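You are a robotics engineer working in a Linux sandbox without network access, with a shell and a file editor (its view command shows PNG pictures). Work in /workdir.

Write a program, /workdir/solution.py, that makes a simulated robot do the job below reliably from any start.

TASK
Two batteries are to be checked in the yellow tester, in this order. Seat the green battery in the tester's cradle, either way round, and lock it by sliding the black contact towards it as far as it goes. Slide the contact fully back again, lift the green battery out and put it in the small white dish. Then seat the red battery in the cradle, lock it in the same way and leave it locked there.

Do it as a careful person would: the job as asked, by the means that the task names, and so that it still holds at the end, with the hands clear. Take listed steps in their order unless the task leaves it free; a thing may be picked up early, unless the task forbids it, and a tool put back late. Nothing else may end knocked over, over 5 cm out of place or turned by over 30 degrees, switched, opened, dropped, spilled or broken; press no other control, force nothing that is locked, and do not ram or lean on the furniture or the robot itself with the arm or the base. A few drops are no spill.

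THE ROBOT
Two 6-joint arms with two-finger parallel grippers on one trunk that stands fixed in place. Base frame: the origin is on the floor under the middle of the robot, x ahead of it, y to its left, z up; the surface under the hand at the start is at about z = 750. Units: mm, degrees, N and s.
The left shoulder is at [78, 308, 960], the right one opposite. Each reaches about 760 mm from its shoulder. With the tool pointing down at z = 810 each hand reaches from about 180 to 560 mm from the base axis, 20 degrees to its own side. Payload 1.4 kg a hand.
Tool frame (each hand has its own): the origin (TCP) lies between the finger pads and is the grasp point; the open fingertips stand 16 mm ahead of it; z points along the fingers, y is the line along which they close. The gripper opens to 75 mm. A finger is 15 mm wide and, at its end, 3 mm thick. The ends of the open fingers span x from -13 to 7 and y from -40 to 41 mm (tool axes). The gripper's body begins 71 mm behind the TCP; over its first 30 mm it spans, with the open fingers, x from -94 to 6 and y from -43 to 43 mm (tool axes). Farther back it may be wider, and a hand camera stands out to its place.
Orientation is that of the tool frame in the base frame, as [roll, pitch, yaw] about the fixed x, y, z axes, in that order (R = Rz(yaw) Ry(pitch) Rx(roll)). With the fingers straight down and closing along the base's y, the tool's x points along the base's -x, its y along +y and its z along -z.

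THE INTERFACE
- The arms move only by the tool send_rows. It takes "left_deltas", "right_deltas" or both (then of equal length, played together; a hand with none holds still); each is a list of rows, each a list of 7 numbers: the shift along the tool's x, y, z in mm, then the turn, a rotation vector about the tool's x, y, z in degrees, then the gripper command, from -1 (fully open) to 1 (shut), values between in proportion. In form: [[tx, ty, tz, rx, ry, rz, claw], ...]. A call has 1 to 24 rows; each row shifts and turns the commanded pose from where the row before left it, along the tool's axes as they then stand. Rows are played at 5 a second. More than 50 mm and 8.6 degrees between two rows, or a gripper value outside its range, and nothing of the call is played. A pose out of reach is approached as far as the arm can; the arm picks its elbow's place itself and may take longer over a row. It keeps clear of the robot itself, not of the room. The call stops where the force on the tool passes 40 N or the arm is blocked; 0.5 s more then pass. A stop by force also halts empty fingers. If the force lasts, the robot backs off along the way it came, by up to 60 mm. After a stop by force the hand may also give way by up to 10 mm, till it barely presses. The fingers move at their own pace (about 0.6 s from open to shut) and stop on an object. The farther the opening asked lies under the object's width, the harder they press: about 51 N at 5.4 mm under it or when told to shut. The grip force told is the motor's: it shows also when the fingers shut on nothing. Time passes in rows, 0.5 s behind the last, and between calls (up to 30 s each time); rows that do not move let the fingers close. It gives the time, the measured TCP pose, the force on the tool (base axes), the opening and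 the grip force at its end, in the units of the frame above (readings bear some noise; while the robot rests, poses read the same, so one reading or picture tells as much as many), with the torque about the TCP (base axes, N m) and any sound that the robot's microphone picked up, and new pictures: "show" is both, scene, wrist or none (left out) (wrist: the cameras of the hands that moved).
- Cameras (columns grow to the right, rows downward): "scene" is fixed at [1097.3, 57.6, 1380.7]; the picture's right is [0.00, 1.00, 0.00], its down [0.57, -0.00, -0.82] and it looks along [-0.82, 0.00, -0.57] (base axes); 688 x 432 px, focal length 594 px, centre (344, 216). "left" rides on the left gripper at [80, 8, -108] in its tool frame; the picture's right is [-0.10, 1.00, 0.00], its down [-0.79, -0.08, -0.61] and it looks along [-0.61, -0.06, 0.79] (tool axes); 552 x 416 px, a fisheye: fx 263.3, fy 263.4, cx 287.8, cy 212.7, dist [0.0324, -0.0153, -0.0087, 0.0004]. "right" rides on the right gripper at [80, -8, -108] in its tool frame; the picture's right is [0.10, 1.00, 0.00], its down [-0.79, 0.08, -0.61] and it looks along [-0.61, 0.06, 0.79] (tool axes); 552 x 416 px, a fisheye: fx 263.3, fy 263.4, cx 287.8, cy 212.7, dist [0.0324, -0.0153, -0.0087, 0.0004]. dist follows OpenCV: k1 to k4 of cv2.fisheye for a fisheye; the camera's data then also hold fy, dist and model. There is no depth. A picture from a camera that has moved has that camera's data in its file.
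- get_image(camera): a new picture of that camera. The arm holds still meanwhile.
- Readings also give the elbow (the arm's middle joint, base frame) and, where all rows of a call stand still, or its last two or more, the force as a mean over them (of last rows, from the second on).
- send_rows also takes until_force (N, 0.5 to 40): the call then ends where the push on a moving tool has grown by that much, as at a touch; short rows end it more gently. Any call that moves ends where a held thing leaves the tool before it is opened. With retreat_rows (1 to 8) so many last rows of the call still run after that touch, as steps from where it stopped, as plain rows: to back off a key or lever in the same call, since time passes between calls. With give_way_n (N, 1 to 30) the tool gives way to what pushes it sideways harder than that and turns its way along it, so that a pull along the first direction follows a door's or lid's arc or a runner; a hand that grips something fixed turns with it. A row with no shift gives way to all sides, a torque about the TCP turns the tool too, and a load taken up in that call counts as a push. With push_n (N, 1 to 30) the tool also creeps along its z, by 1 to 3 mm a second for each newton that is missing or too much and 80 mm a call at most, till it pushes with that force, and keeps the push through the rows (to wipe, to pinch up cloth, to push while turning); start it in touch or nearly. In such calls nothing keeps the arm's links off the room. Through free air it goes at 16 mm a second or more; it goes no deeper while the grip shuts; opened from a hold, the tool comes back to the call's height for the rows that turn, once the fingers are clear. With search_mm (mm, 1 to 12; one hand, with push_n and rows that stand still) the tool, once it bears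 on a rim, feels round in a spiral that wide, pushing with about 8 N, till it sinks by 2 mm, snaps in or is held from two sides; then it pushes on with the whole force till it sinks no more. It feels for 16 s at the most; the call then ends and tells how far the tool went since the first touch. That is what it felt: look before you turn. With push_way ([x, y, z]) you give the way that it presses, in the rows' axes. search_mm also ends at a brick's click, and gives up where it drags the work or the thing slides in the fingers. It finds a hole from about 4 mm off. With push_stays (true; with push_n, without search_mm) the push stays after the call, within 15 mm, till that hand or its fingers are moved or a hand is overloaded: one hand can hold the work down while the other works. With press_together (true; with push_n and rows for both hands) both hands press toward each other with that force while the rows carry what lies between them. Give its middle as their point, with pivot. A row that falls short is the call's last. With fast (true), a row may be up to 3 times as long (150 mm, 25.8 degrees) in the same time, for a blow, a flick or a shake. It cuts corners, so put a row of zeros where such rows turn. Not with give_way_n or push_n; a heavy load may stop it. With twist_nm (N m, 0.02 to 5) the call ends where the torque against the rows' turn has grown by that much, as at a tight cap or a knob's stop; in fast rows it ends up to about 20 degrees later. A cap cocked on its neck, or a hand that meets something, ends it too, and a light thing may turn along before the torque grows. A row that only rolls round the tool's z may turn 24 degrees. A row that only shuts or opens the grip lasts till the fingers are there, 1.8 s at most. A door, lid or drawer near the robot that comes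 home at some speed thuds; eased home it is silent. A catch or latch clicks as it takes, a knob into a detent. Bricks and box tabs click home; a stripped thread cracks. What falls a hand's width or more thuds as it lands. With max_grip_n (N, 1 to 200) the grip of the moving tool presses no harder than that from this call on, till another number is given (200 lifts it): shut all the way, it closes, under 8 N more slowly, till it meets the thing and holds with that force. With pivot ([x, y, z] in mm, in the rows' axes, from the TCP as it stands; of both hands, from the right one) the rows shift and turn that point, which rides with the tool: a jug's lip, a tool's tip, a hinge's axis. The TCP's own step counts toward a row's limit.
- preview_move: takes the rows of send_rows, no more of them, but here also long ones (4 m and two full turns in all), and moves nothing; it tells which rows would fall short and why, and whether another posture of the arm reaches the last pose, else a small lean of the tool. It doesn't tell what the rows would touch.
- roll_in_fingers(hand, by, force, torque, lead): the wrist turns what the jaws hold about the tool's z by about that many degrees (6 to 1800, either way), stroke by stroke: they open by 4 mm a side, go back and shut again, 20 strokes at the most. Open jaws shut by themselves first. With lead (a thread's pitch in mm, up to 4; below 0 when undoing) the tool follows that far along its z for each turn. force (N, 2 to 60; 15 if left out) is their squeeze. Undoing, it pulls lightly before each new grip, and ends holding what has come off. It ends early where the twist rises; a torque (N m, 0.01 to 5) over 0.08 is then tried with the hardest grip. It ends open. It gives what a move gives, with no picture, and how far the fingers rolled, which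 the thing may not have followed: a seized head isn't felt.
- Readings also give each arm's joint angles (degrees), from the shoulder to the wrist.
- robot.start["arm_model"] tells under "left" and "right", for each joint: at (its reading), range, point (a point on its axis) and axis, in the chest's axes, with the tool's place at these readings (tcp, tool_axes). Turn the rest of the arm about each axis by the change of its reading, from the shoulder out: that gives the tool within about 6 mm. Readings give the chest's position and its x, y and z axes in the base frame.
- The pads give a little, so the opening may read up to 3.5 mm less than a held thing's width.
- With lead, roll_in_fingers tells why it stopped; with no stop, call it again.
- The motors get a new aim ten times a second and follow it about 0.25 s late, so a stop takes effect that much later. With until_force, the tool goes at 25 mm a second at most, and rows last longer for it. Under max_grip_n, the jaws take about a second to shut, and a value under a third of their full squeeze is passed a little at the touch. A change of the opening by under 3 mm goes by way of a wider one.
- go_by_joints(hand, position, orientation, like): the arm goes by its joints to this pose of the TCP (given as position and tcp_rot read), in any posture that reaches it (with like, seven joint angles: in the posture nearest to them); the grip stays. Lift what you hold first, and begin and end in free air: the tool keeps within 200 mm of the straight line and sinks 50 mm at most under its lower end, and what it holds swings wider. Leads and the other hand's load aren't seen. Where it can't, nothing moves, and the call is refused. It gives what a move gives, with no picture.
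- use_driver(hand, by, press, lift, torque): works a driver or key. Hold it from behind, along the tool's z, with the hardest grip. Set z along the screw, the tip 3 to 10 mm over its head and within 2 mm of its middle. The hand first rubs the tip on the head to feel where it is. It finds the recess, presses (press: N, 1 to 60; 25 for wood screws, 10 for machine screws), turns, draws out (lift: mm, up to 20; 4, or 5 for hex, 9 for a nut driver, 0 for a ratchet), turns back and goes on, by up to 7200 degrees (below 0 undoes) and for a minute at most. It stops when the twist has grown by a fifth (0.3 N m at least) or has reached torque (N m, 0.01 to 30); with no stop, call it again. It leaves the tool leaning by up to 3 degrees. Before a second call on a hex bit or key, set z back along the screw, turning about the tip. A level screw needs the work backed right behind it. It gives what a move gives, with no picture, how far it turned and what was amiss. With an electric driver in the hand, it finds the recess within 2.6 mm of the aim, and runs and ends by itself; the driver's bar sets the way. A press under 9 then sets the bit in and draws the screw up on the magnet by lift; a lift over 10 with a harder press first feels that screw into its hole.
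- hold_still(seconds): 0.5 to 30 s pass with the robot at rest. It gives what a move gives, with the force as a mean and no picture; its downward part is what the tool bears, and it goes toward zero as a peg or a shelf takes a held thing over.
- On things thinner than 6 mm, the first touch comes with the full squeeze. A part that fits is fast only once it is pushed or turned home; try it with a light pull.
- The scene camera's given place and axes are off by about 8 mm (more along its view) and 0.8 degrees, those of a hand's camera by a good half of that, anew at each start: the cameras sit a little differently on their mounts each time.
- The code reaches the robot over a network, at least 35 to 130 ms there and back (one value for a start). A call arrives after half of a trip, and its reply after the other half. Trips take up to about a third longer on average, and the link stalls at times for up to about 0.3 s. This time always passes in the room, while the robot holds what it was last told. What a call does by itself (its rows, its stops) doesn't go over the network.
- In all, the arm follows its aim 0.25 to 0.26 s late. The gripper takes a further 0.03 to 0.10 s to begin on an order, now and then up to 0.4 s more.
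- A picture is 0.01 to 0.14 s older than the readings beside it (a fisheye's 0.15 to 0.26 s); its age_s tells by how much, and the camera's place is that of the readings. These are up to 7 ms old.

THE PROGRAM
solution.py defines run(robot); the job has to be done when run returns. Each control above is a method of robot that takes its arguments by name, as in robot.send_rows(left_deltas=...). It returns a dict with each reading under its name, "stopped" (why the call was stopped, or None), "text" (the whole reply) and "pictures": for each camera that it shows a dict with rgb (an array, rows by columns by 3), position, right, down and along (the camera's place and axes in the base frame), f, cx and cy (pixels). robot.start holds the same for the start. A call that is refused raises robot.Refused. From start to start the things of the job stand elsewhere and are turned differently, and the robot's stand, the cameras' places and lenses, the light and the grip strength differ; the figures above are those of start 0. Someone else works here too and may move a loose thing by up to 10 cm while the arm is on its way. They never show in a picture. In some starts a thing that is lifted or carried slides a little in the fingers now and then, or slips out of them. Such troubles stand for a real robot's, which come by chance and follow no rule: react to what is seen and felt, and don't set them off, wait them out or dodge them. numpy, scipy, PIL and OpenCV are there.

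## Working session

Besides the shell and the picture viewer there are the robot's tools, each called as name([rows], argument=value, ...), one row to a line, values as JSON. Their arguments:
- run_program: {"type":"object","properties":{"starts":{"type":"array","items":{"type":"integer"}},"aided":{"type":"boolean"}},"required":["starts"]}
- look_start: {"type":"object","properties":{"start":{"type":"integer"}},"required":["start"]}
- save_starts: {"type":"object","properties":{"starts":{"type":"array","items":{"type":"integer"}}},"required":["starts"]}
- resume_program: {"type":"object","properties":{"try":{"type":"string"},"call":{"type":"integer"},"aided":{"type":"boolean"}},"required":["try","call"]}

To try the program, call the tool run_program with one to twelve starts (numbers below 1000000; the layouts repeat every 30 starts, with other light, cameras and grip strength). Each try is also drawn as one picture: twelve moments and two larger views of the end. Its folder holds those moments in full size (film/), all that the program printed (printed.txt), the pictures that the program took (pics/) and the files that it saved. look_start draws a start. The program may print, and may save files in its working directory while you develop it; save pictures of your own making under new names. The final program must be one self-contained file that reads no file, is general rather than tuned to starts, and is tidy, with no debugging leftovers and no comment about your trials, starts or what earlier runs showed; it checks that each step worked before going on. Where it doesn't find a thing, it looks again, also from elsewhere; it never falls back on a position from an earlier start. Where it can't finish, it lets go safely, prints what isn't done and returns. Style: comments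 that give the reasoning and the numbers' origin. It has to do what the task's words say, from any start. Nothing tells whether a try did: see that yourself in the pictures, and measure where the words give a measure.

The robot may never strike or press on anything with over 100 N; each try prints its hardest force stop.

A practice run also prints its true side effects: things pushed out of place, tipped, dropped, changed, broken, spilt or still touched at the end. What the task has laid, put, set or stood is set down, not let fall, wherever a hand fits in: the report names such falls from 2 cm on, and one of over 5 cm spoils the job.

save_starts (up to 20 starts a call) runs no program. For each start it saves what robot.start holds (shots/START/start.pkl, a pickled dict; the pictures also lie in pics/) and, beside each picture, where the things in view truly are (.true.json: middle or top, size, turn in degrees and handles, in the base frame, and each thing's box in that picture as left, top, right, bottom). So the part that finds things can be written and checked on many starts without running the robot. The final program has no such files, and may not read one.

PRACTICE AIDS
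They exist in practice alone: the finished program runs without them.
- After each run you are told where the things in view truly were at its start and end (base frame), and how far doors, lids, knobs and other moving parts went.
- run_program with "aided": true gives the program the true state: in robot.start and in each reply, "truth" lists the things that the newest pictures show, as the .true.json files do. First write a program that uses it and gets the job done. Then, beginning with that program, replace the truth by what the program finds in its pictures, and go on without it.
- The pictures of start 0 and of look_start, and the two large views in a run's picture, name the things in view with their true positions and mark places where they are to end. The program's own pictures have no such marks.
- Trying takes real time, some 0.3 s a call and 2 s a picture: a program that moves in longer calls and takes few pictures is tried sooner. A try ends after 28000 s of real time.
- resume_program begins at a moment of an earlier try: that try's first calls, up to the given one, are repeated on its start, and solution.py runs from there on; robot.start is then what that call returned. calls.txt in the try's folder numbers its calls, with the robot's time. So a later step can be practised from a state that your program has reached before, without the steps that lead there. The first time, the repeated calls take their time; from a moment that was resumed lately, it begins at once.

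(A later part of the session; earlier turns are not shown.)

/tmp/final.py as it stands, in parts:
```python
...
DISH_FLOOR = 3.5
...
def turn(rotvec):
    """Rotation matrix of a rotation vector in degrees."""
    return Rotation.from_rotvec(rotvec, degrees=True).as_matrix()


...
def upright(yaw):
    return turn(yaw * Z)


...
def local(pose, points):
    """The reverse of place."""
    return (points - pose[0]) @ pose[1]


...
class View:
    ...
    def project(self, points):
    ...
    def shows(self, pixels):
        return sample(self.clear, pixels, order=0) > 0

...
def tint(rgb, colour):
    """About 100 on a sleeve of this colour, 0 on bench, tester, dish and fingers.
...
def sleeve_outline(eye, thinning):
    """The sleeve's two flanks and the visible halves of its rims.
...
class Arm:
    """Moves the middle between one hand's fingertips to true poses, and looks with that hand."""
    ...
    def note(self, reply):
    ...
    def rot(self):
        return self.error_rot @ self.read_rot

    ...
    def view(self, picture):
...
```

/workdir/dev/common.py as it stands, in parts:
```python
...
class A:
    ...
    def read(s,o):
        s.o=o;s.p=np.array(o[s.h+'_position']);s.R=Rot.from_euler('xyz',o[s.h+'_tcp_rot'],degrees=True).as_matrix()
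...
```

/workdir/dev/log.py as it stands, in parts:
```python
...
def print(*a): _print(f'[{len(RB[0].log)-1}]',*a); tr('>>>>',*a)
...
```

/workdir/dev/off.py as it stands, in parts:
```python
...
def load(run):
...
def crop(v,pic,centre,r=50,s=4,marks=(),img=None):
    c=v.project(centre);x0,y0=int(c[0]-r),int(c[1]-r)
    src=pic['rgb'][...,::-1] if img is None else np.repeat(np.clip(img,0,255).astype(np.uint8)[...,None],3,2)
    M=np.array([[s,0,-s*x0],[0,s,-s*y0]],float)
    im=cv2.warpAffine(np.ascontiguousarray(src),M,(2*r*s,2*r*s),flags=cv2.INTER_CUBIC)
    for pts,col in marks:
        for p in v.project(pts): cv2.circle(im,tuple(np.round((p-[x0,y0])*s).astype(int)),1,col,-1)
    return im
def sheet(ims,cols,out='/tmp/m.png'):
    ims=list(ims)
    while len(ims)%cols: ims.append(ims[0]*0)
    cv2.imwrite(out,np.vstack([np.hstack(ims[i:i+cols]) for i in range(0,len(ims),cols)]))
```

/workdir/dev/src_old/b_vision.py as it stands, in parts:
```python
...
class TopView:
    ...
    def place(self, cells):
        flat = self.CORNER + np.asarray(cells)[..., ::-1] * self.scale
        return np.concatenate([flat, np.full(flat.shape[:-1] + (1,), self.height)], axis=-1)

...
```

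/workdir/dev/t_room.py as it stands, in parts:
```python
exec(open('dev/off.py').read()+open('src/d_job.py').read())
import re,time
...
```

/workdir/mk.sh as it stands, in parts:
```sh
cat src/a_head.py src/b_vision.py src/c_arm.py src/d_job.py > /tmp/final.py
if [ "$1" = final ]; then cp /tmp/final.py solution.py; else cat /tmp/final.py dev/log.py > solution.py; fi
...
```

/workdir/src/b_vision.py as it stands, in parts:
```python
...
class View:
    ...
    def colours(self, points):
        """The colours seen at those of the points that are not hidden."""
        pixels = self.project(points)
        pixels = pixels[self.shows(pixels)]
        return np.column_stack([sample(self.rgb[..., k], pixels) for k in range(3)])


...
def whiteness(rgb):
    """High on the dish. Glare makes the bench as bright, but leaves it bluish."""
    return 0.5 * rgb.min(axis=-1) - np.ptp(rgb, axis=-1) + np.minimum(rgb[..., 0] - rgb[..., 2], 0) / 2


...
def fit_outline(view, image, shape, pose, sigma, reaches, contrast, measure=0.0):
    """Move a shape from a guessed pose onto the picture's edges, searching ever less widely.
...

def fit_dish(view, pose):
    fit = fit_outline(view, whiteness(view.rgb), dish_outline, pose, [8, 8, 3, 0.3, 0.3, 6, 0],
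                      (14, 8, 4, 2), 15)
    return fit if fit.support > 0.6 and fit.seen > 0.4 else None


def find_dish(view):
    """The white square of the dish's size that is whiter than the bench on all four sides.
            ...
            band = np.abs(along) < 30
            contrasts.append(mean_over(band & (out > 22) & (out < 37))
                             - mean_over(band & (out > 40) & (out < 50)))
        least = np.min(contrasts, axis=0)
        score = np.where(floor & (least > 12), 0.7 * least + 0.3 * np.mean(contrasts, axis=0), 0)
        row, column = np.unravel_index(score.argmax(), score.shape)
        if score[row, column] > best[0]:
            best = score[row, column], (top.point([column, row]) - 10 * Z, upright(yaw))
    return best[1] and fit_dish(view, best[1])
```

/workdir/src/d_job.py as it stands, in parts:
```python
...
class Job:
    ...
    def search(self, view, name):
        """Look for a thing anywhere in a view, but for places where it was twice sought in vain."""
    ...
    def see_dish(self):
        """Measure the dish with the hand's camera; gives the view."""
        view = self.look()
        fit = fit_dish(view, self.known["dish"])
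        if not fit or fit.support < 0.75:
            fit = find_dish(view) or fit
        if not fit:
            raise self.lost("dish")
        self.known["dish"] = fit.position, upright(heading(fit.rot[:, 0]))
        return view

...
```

```bash
cd /workdir; python - <<'E'
p='src/b_vision.py';s=open(p).read()
s=s.replace('''def fit_dish(view, pose):
    fit = fit_outline(view, whiteness(view.rgb), dish_outline, pose, [8, 8, 3, 0.3, 0.3, 6, 0],
                      (14, 8, 4, 2), 15)
    return fit if fit.support > 0.6 and fit.seen > 0.4 else None
''','''def fit_dish(view, pose, support):
    """The dish's pose, if at least this share of its outline shows and it is white inside."""
    fit = fit_outline(view, whiteness(view.rgb), dish_outline, pose, [8, 8, 3, 0.3, 0.3, 6, 0],
                      (14, 8, 4, 2), 15)
    floor = view.colours(place(fit, list(product(range(-28, 29, 4), range(-28, 29, 4), [DISH_FLOOR]))))
    # Even in the hand's shade the floor's whiteness is over 45; bench and tester are under 0.
    white = len(floor) and np.median(whiteness(floor)) > 20
    return fit if white and fit.support > support and fit.seen > 0.4 else None
''')
s=s.replace("return best[1] and fit_dish(view, best[1])","return best[1] and fit_dish(view, best[1], 0.8)")
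open(p,'w').write(s)
p='src/d_job.py';s=open(p).read()
s=s.replace('''        fit = fit_dish(view, self.known["dish"])
        if not fit or fit.support < 0.75:
            fit = find_dish(view) or fit
''','''        last = self.known["dish"]
        fit = fit_dish(view, last, 0.75) or find_dish(view) or fit_dish(view, last, 0.6)
''')
open(p,'w').write(s)
E
awk '$1>=18 && $1<=75' runs/018_start65/trace.txt | grep -v "tip in T\|fit_tester\| l to \| r to " | cut -c1-150; grep get_image runs/018_start65/calls.txt | head -30 | cut -c1-30 | tr '\n' ';'
```

```text
 18 >>>> INJECTED DROP ('green', 'tester') at [425.3  14.2 798.8] left 27
 18 >>>> seat and lock the green battery: slipped
 18 == recover []
 19 == seat ['green']
 19 == pick_up ['green', 'tester']
 21 battery_patches [array([422.1,  -9.3, 757.2])]
 23   posture yaw -109 pitch 10 roll 0 q [ 39.  48.  70.  62.  99. 111.]
 24 battery_patches [array([425.2,  27.8, 771.2])]
 24 fit_battery None
 24 >>>> seat and lock the green battery: cannot see the green battery
 24 == recover []
 25 == seat ['green']
 25 == pick_up ['green', 'tester']
 27 battery_patches [array([427.5,  29.5, 757.2])]
 28   posture yaw -105 pitch 10 roll 0 q [ 35.  44.  79.  58.  99. 110.]
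 29 battery_patches [array([426.1,  24.7, 771.2])]
 29 fit_battery [426.8  30.  773.4] yaw 75.9 dip -0.3 sup 0.61 seen 1.0
 29 cap_first (array([426.8,  30. , 773.4]), 76)
 29 == pull_clear ['green']
 30   posture yaw -103 pitch 10 roll -5 q [ 35.  39.  88.  49. 100. 112.]
 31 battery_patches [array([426. ,  22.1, 771.2])]
 31 fit_battery [426.8  27.4 773.4] yaw 74.0 dip -0.3 sup 0.57 seen 1.0
 31 cap_first (array([423.5,  16. , 773.4]), -106)
 31 == shut_on ['green', 22, 764.0]
 33 fit_battery [423.3  16.4 776.5] yaw -105.7 dip 0.8 sup 0.63 seen 1.0
 36 fit_battery [423.1  15.1 778.8] yaw -105.2 dip 1.3 sup 0.63 seen 1.0
 36 >>>> seat and lock the green battery: the fingers are held up above the battery's middle
 36 == recover []
 38 == seat ['green']
 38 == pick_up ['green', 'tester']
 39   posture yaw -105 pitch 10 roll 0 q [ 37.  44.  78.  58.  99. 112.]
 40 battery_patches [array([425.1,  26. , 771.2])]
 40 fit_battery [427.   31.1 773.2] yaw 74.7 dip -0.3 sup 0.63 seen 1.0
 40 cap_first (array([423.9,  19.6, 773.2]), -105)
 40 == pull_clear ['green']
 41   posture yaw -105 pitch 5 roll -10 q [ 34.  33.  99.  36.  97. 108.]
 42 battery_patches [array([426.9,  22.4, 771.2])]
 42 fit_battery [428.6  27.5 773.4] yaw 72.0 dip -0.5 sup 0.65 seen 1.0
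 42 cap_first (array([424.9,  16.2, 773.3]), -108)
 42 == shut_on ['green', 22, 764.0]
 45 fit_battery [424.9  15.8 775.8] yaw -107.8 dip 1.0 sup 0.63 seen 1.0
 48 fit_battery None
 48 >>>> seat and lock the green battery: the green battery is not between the fingers
 48 == recover []
 50 == seat ['green']
 50 == pick_up ['green', 'tester']
 51   posture yaw -108 pitch 10 roll 0 q [ 36.  44.  77.  58.  99. 109.]
 52 battery_patches [array([438.7,  17.7, 771.2])]
 52 fit_battery [442.7  20.1 771. ] yaw 28.7 dip 0.2 sup 0.76 seen 0.91
 52 cap_first (array([432.2,  14.2, 771.3]), -151)
 53   posture yaw -151 pitch 10 roll 0 q [36. 46. 74. 51. 99. 64.]
 54 battery_patches [array([441.8,  18.4, 771.2])]
 54 fit_battery None
 54 >>>> seat and lock the green battery: cannot see the green battery
 54 == recover []
 55 == seat ['green']
 55 == pick_up ['green', 'tester']
 57 battery_patches [array([447.1,  21.1, 757.2])]
 58   posture yaw -145 pitch 10 roll 0 q [34. 48. 72. 54. 99. 69.]
 59 battery_patches [array([442.7,  20.4, 771.2])]
 59 fit_battery [446.1  23.3 770.7] yaw 34.1 dip 0.1 sup 0.57 seen 1.0
 59 cap_first (array([435.9,  16.5, 771.3]), -146)
 59 == pull_clear ['green']
 61   posture yaw 126 pitch 15 roll -5 q [ 35.  43.  80.  40.  80. -19.]
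 62 battery_patches [array([438.9,  10.8, 771.2])]
 62 fit_battery [442.5  19.2 775.3] yaw 40.7 dip 0.4 sup 0.91 seen 1.0
 62 cap_first (array([433.5,  11.5, 775.4]), -139)
 62 == shut_on ['green', 60, 764.0]
 64 fit_battery [432.9  10.1 774.9] yaw -138.0 dip -0.6 sup 0.85 seen 1.0
 67 fit_battery [433.   10.  775.4] yaw -137.1 dip -1.2 sup 0.8 seen 1.0
3 14.0 s get_image;4 14.2 s get_image;6 17.4 s get_image;9 21.1 s get_image;12 25.2 s get_image;15 29.1 s get_image;21 37.5 s get_image;24 47.7 s get_image;27 50.8 s get_image;29 52.7 s get_image;31 55.0 s get_image;33 57.0 s get_image;36 61.4 s get_image;40 65.4 s get_image;42 68.3 s get_image;45 72.2 s get_image;48 76.3 s get_image;52 81.2 s get_image;54 84.9 s get_image;57 88.0 s get_image;59 90.0 s get_image;62 97.2 s get_image;64 99.2 s get_image;67 103.6 s get_image;77 124.6 s get_image;79 127.2 s get_image;82 131.2 s get_image;85 135.1 s get_image;88 142.6 s get_image;90 143.9 s get_image;
```

```bash
cd /workdir; awk '$1>=33 && $1<=100' runs/018_start265/trace.txt | grep -v "tip in T\|fit_tester\| l to \| r to " | cut -c1-150; grep get_image runs/018_start265/calls.txt | head -40 | cut -c1-5 | tr '\n' ';'
```

```text
 33 >>>> INJECTED DROP ('green', 'tester') at [474.4 -41.2 801.3] left 0
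 33 >>>> seat and lock the green battery: slipped
 33 == recover []
 34 == seat ['green']
 34 == pick_up ['green', 'tester']
 36 battery_patches [array([472.2, -68.2, 757.2])]
 37   posture yaw 90 pitch 30 roll 0 q [ 37.  62.  48.  53.  65. -48.]
 38 battery_patches [array([470. , -51. , 771.2])]
 38 fit_battery [469.7 -42.8 770.1] yaw 90.4 dip -0.3 sup 0.89 seen 0.8
 38 cap_first (array([469.8, -41.7, 771.2]), 90)
 39   posture yaw 90 pitch 25 roll -1 q [ 36.  61.  49.  57.  69. -51.]
 40 battery_patches [array([471.5, -48. , 771.2])]
 40 fit_battery [471.2 -39.7 769.9] yaw 90.9 dip -0.1 sup 0.84 seen 0.8
 40 cap_first (array([471.3, -38.2, 771.2]), 91)
 40 == grip_battery ['green', 21, 768.5]
 40 == shut_on ['green', 21, 768.5]
 43 fit_battery [470.6 -38.1 772.5] yaw 90.7 dip 0.2 sup 0.67 seen 1.0
 46 fit_battery [472.  -36.2 775.4] yaw 90.5 dip 1.7 sup 0.63 seen 1.0
 49 fit_battery None
 49   held [ 2.6 -0.  -4.6] [0.92, 0.0, -0.4]
 50   posture yaw 91 pitch 25 roll 0 q [ 36.  61.  49.  56.  69. -49.]
 51 fit_battery None
 51   held [ 2.6 -0.  -4.6] [0.92, 0.0, -0.4]
 53 fit_battery None
 53   held [ 2.6 -0.  -4.6] [0.92, 0.0, -0.4]
 55 fit_battery None
 55   held [ 2.6 -0.  -4.6] [0.92, 0.0, -0.4]
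 58 fit_battery None
 58   held [ 2.6 -0.  -4.6] [0.92, 0.0, -0.4]
 59 == release [20]
 62 battery_patches []
 62 >>>> seat and lock the green battery: cannot see the green battery
 62 == recover []
 63 == seat ['green']
 63 == pick_up ['green', 'tester']
 65 battery_patches [array([472.2, -76.5, 757.2])]
 66   posture yaw 90 pitch 30 roll 0 q [ 38.  63.  46.  53.  65. -47.]
 67 battery_patches [array([470. , -56.2, 771.2])]
 67 fit_battery [470.2 -51.7 771.2] yaw 90.6 dip -0.1 sup 0.81 seen 0.7
 67 cap_first (array([470.3, -51.6, 771.2]), 91)
 68   posture yaw 91 pitch 25 roll 0 q [ 37.  62.  47.  57.  69. -49.]
 69 battery_patches [array([473. , -53.2, 771.2])]
 69 fit_battery [472.4 -48.4 770.9] yaw 91.5 dip -0.1 sup 0.77 seen 0.67
 69 cap_first (array([472.4, -48. , 771.2]), 92)
 69 == grip_battery ['green', 21, 768.5]
 69 == shut_on ['green', 21, 768.5]
 72 fit_battery [472.6 -45.7 774.4] yaw 90.5 dip 1.3 sup 0.78 seen 1.0
 75 fit_battery None
 75 >>>> seat and lock the green battery: the green battery is not between the fingers
 75 == recover []
 77 == seat ['green']
 77 == pick_up ['green', 'tester']
 78   posture yaw 90 pitch 25 roll 0 q [ 36.  61.  48.  57.  69. -50.]
 79 battery_patches []
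 79 >>>> seat and lock the green battery: cannot see the green battery
 79 == recover []
 80 == seat ['green']
 80 == pick_up ['green', 'tester']
 82 battery_patches [array([472.2, -79.5, 757.2])]
 83   posture yaw 90 pitch 30 roll 0 q [ 38.  63.  45.  54.  65. -47.]
 84 battery_patches [array([470. , -57. , 771.2])]
 84 fit_battery [470.6 -52.  771. ] yaw 90.1 dip -0.2 sup 0.84 seen 0.7
 84 cap_first (array([470.6, -51.8, 771.2]), 90)
 85   posture yaw 90 pitch 25 roll 0 q [ 37.  62.  46.  58.  69. -50.]
 86 battery_patches [array([473. , -53.2, 771.2])]
 86 fit_battery [472.8 -48.9 770.8] yaw 90.9 dip -0.2 sup 0.77 seen 0.67
 86 cap_first (array([472.8, -48.4, 771.2]), 91)
 86 == grip_battery ['green', 21, 768.5]
 86 == shut_on ['green', 21, 768.5]
 88 fit_battery [472.3 -46.1 773.6] yaw 90.7 dip 0.9 sup 0.76 seen 1.0
 91 fit_battery [472.3 -47.1 773.2] yaw 91.0 dip 1.2 sup 0.65 seen 1.0
 94 fit_battery None
 94   held [ 0.5 -0.  -1.2] [0.91, -0.0, -0.4]
 95   posture yaw 92 pitch 25 roll 0 q [ 36.  61.  48.  56.  70. -49.]
 96 fit_battery None
 96   held [ 0.5 -0.  -1.2] [0.91, -0.0, -0.4]
 98 fit_battery None
 98   held [ 0.5 -0.  -1.2] [0.91, -0.0, -0.4]
100 fit_battery None
100   held [ 0.5 -0.  -1.2] [0.91, -0.0, -0.4]
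1 2.7;4 6.6;6 13.;7 13.;9 18.;15 35;16 35;19 41;21 43;23 46;26 50;29 53;36 65;38 67;40 69;43 72;46 76;49 80;51 81;53 82;55 84;58 87;62 91;65 94;67 96;69 98;72 10;75 10;79 10;82 11;84 11;86 11;88 11;91 12;94 12;96 12;98 12;100 1;103 1;107 1;
```

```bash
cd /workdir; cat > dev/zoom.py <<'E'
import sys,pickle,cv2,numpy as np
# RUN x0 y0 w h scale cols calls...
run=sys.argv[1];x0,y0,w,h,sc,cols=map(int,sys.argv[2:8]);log=pickle.load(open(f'runs/{run}/log.pkl','rb'));ims=[]
for k in map(int,sys.argv[8:]):
    for c,p in log[k][2].get('pictures',{}).items():
        im=cv2.resize(p['rgb'][y0:y0+h,x0:x0+w,::-1],None,fx=sc,fy=sc,interpolation=cv2.INTER_CUBIC)
        cv2.putText(im,f'{k}',(4,16),0,0.6,(0,255,255),2);ims.append(im)
while len(ims)%cols: ims.append(ims[0]*0)
cv2.imwrite('/tmp/m.png',np.vstack([np.hstack(ims[i:i+cols]) for i in range(0,len(ims),cols)]))
E
python dev/zoom.py 018_start265 220 110 130 130 3 4 40 46 49 58 62 75 79 86; cp /tmp/m.png /tmp/m1.png;  python dev/zoom.py 018_start65 220 110 130 130 3 4 24 29 36 48 54 59 62 67; python -c "
import cv2,numpy as np;cv2.imwrite('/tmp/m.png',np.vstack([cv2.imread('/tmp/m1.png'),cv2.imread('/tmp/m.png')]))"
```

```text
(no output)
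```

View /tmp/m.png

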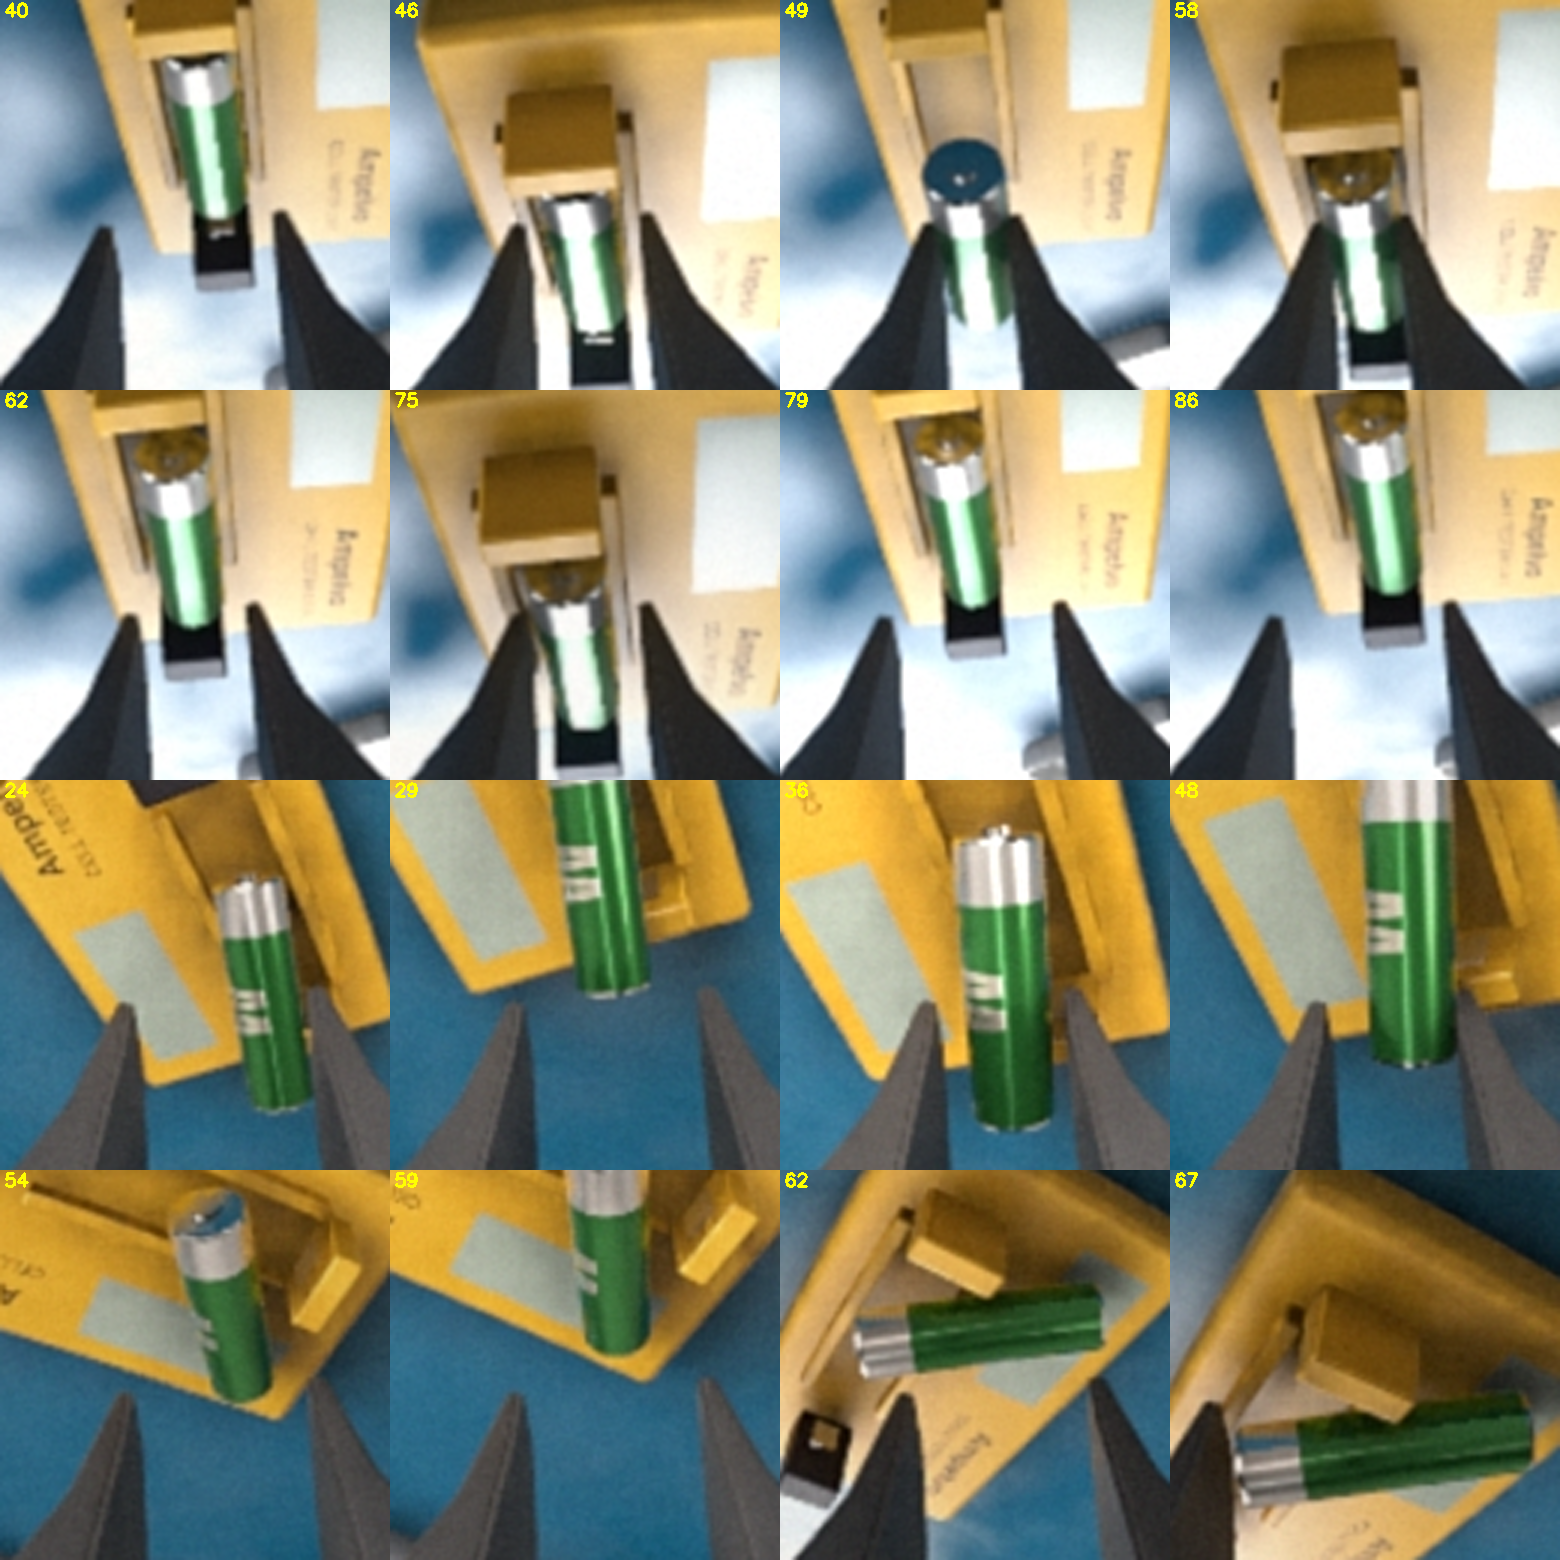

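```bash
cd /workdir; cat > dev/t_b2.py <<'E'
__name__='x';exec(open('dev/t_d3.py').read())
from multiprocessing import Pool
def bviews(run):
    log=pickle.load(open(f'runs/{run}/log.pkl','rb'));S=pickle.load(open(f'runs/{run}/state.pkl','rb'))
    rb=types.SimpleNamespace(start=log[0][2]);arms={};col=None;L=open(f'runs/{run}/trace.txt').read().split('\n')
    for i,l in enumerate(L):
        m=re.search(r"== (?:pick_up|seat|put_in_dish) \['(\w+)'",l)
        if m: col=m[1]
        m=re.match(r' *(\d+) fit_battery (?:\[(.*?)\] yaw (\S+) dip (\S+)|None)',l)
        if not m: continue
        k=int(m[1]);(side,pic),=log[k][2]['pictures'].items()
        if side not in arms:
            _c=Arm.calibrate;Arm.calibrate=lambda *a:None;arms[side]=Arm(rb,side);Arm.calibrate=_c
        a=arms[side];j=k
        while side+'_position' not in log[j][2]: j-=1
        a.note(log[j][2]);a.error_shift,a.error_rot,a.mount=S[k]['arms'][side]
        held=' held ' in L[i+1]
        # the state is from before the tester levelled the arm in this view: level again
        for l2 in L[max(0,i-4):i]:
            m2=re.match(r' *(\d+) +tip in T .* err (\S+) \[(.*)\]',l2)
            if m2 and int(m2[1])==k: a.error_shift=float(m2[2])*Z;a.error_rot=turn(np.array(m2[3].split(),float))
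        if m[2]: pose=np.array(m[2].split(),float),upright(float(m[3]))@turn(float(m[4])*Y)
        elif held: h=S[k]['held'];pose=place(a.pose,h[0]),a.rot@h[1]
        elif S[k]['known'][col]: pose=S[k]['known'][col]
        else: continue
        yield k,a.view(pic),col,pose,held,bool(m[2]),pic
def fitv(v,col,pose,sig,size):
    im=tint(v.rgb,col)
    if size: im=cv2.morphologyEx(im.astype(np.float32),cv2.MORPH_CLOSE,cv2.getStructuringElement(cv2.MORPH_ELLIPSE,(size,size)))
    return fit_outline(v,im,sleeve_outline,pose,[*sig[:3],0,*sig[3:],0.5],(12,8,4,2),20,1.0)
def one(run):
    o=[]
    for k,v,col,pose,held,ok,_ in bviews(run):
        sig=[5,.7,1.5,3,1.5] if held else [5,4,3,1,5]
        F=[fitv(v,col,pose,sig,s) for s in (0,13,21)]
        o.append((run,k,held,ok,[f.support for f in F],[local(F[0],f.position) for f in F[1:]]))
    return o
if sys.argv[1:]==['go']:
    runs=[r for r in sorted(os.listdir('runs')) if r>='011' and os.path.exists(f'runs/{r}/state.pkl')]
    with Pool(2) as P: R=sum(P.map(one,runs),[])
    np.set_printoptions(precision=2)
    for held in (False,True):
        S=np.array([r[4] for r in R if r[2]==held]);D=np.array([r[5] for r in R if r[2]==held and r[4][0]>.7])
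        print('held',held,len(S),'fail',(S<=.55).sum(0),'\n',np.percentile(S,[3,10,50],axis=0),'\n shift mean',D.mean(0).ravel(),'p97',np.percentile(abs(D),97,axis=0).ravel())
    for r in R:
        if min(r[4])<=.55: print(r[0],r[1],r[2],np.array(r[4]))
E
export OMP_NUM_THREADS=1; time python dev/t_b2.py go
```

```text
Traceback (most recent call last):
  File "/workdir/dev/t_b2.py", line 40, in <module>
    with Pool(2) as P: R=sum(P.map(one,runs),[])
                             ~~~~~^^^^^^^^^^
_pickle.PicklingError: Can't pickle <function one at 0x7f415b52fb00>: import of module 'x' failed

real	0m1.419s
user	0m0.777s
sys	0m0.097s
```

```bash
cd /workdir; sed -i "1s/.*/__name__='x';exec(open('dev\/t_d3.py').read());__name__='__main__'/" dev/t_b2.py; export OMP_NUM_THREADS=1; time python dev/t_b2.py go
```

```text
held False 241 fail [3 2 3] 
 [[0.61 0.61 0.63]
 [0.7  0.7  0.7 ]
 [0.85 0.85 0.85]] 
 shift mean [-0.05  0.01 -0.02 -0.   -0.   -0.05] p97 [0.88 0.16 1.07 1.01 0.18 1.29]
held True 187 fail [24 22 19] 
 [[0.3  0.33 0.42]
 [0.49 0.51 0.56]
 [0.86 0.85 0.86]] 
 shift mean [-0.02 -0.   -0.04 -0.02 -0.   -0.04] p97 [0.62 0.29 0.37 0.7  0.28 0.36]
012_start107 17 True [0.42 0.42 0.42]
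012_start107 19 True [0.5 0.5 0.5]
012_start107 21 True [0.5 0.5 0.5]
012_start107 23 True [0.42 0.5  0.5 ]
012_start107 26 True [0.42 0.42 0.42]
012_start41 15 True [0.5  0.55 0.55]
012_start41 17 True [0.52 0.55 0.57]
012_start41 20 True [0.48 0.5  0.57]
012_start41 22 True [0.48 0.52 0.55]
012_start41 25 True [0.48 0.48 0.55]
018_start265 49 True [0.31 0.21 0.46]
018_start265 51 True [0.31 0.42 0.42]
018_start265 53 True [0.25 0.33 0.46]
018_start265 55 True [0.23 0.21 0.38]
018_start265 58 True [0.42 0.67 0.58]
018_start265 75 False [0.54 0.7  0.67]
018_start265 94 True [0.42 0.42 0.42]
018_start265 96 True [0.42 0.42 0.42]
018_start265 98 True [0.33 0.33 0.42]
018_start265 100 True [0.42 0.42 0.67]
018_start265 103 True [0.55 0.42 0.42]
018_start265 174 True [0. 0. 0.]
018_start265 179 True [0.25 0.2  0.2 ]
018_start265 185 True [0.25 0.21 0.21]
018_start265 189 True [0.3  0.92 0.92]
018_start65 24 False [0. 0. 0.]
018_start65 48 False [0.51 0.53 0.45]
018_start65 54 False [0.57 0.59 0.54]
real	0m40.903s
user	1m9.573s
sys	0m1.374s
```

```bash
cd /workdir; cat > dev/t_b3.py <<'E'
import sys;ARG=sys.argv[1:];sys.argv=sys.argv[:1]
exec(open('dev/t_b2.py').read())
ims=[]
for a in ARG:
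    run,ks=a.split(':');ks=list(map(int,ks.split(',')))
    for k,v,col,pose,held,ok,pic in bviews(run):
        if k in ks:
            ks.remove(k)
            f=fitv(v,col,pose,[5,.7,1.5,3,1.5] if held else [5,4,3,1,5],0)
            o=sleeve_outline(local(f,v.eye),f.measure);P=place(f,o.points);seen=v.shows(v.project(P))
            mk=[(P[seen],(0,255,255)),(P[~seen],(0,0,255))]
            ims+=[crop(v,pic,pose[0],48,4,mk),crop(v,pic,pose[0],48,4,mk,img=2*tint(v.rgb,col)*v.clear+40*(1-v.clear))]
sheet(ims,4)
E
python dev/t_b3.py 012_start107:17,21 012_start41:15,22 018_start265:49,179 012_start92:15,17
```

```text
(no output)
```

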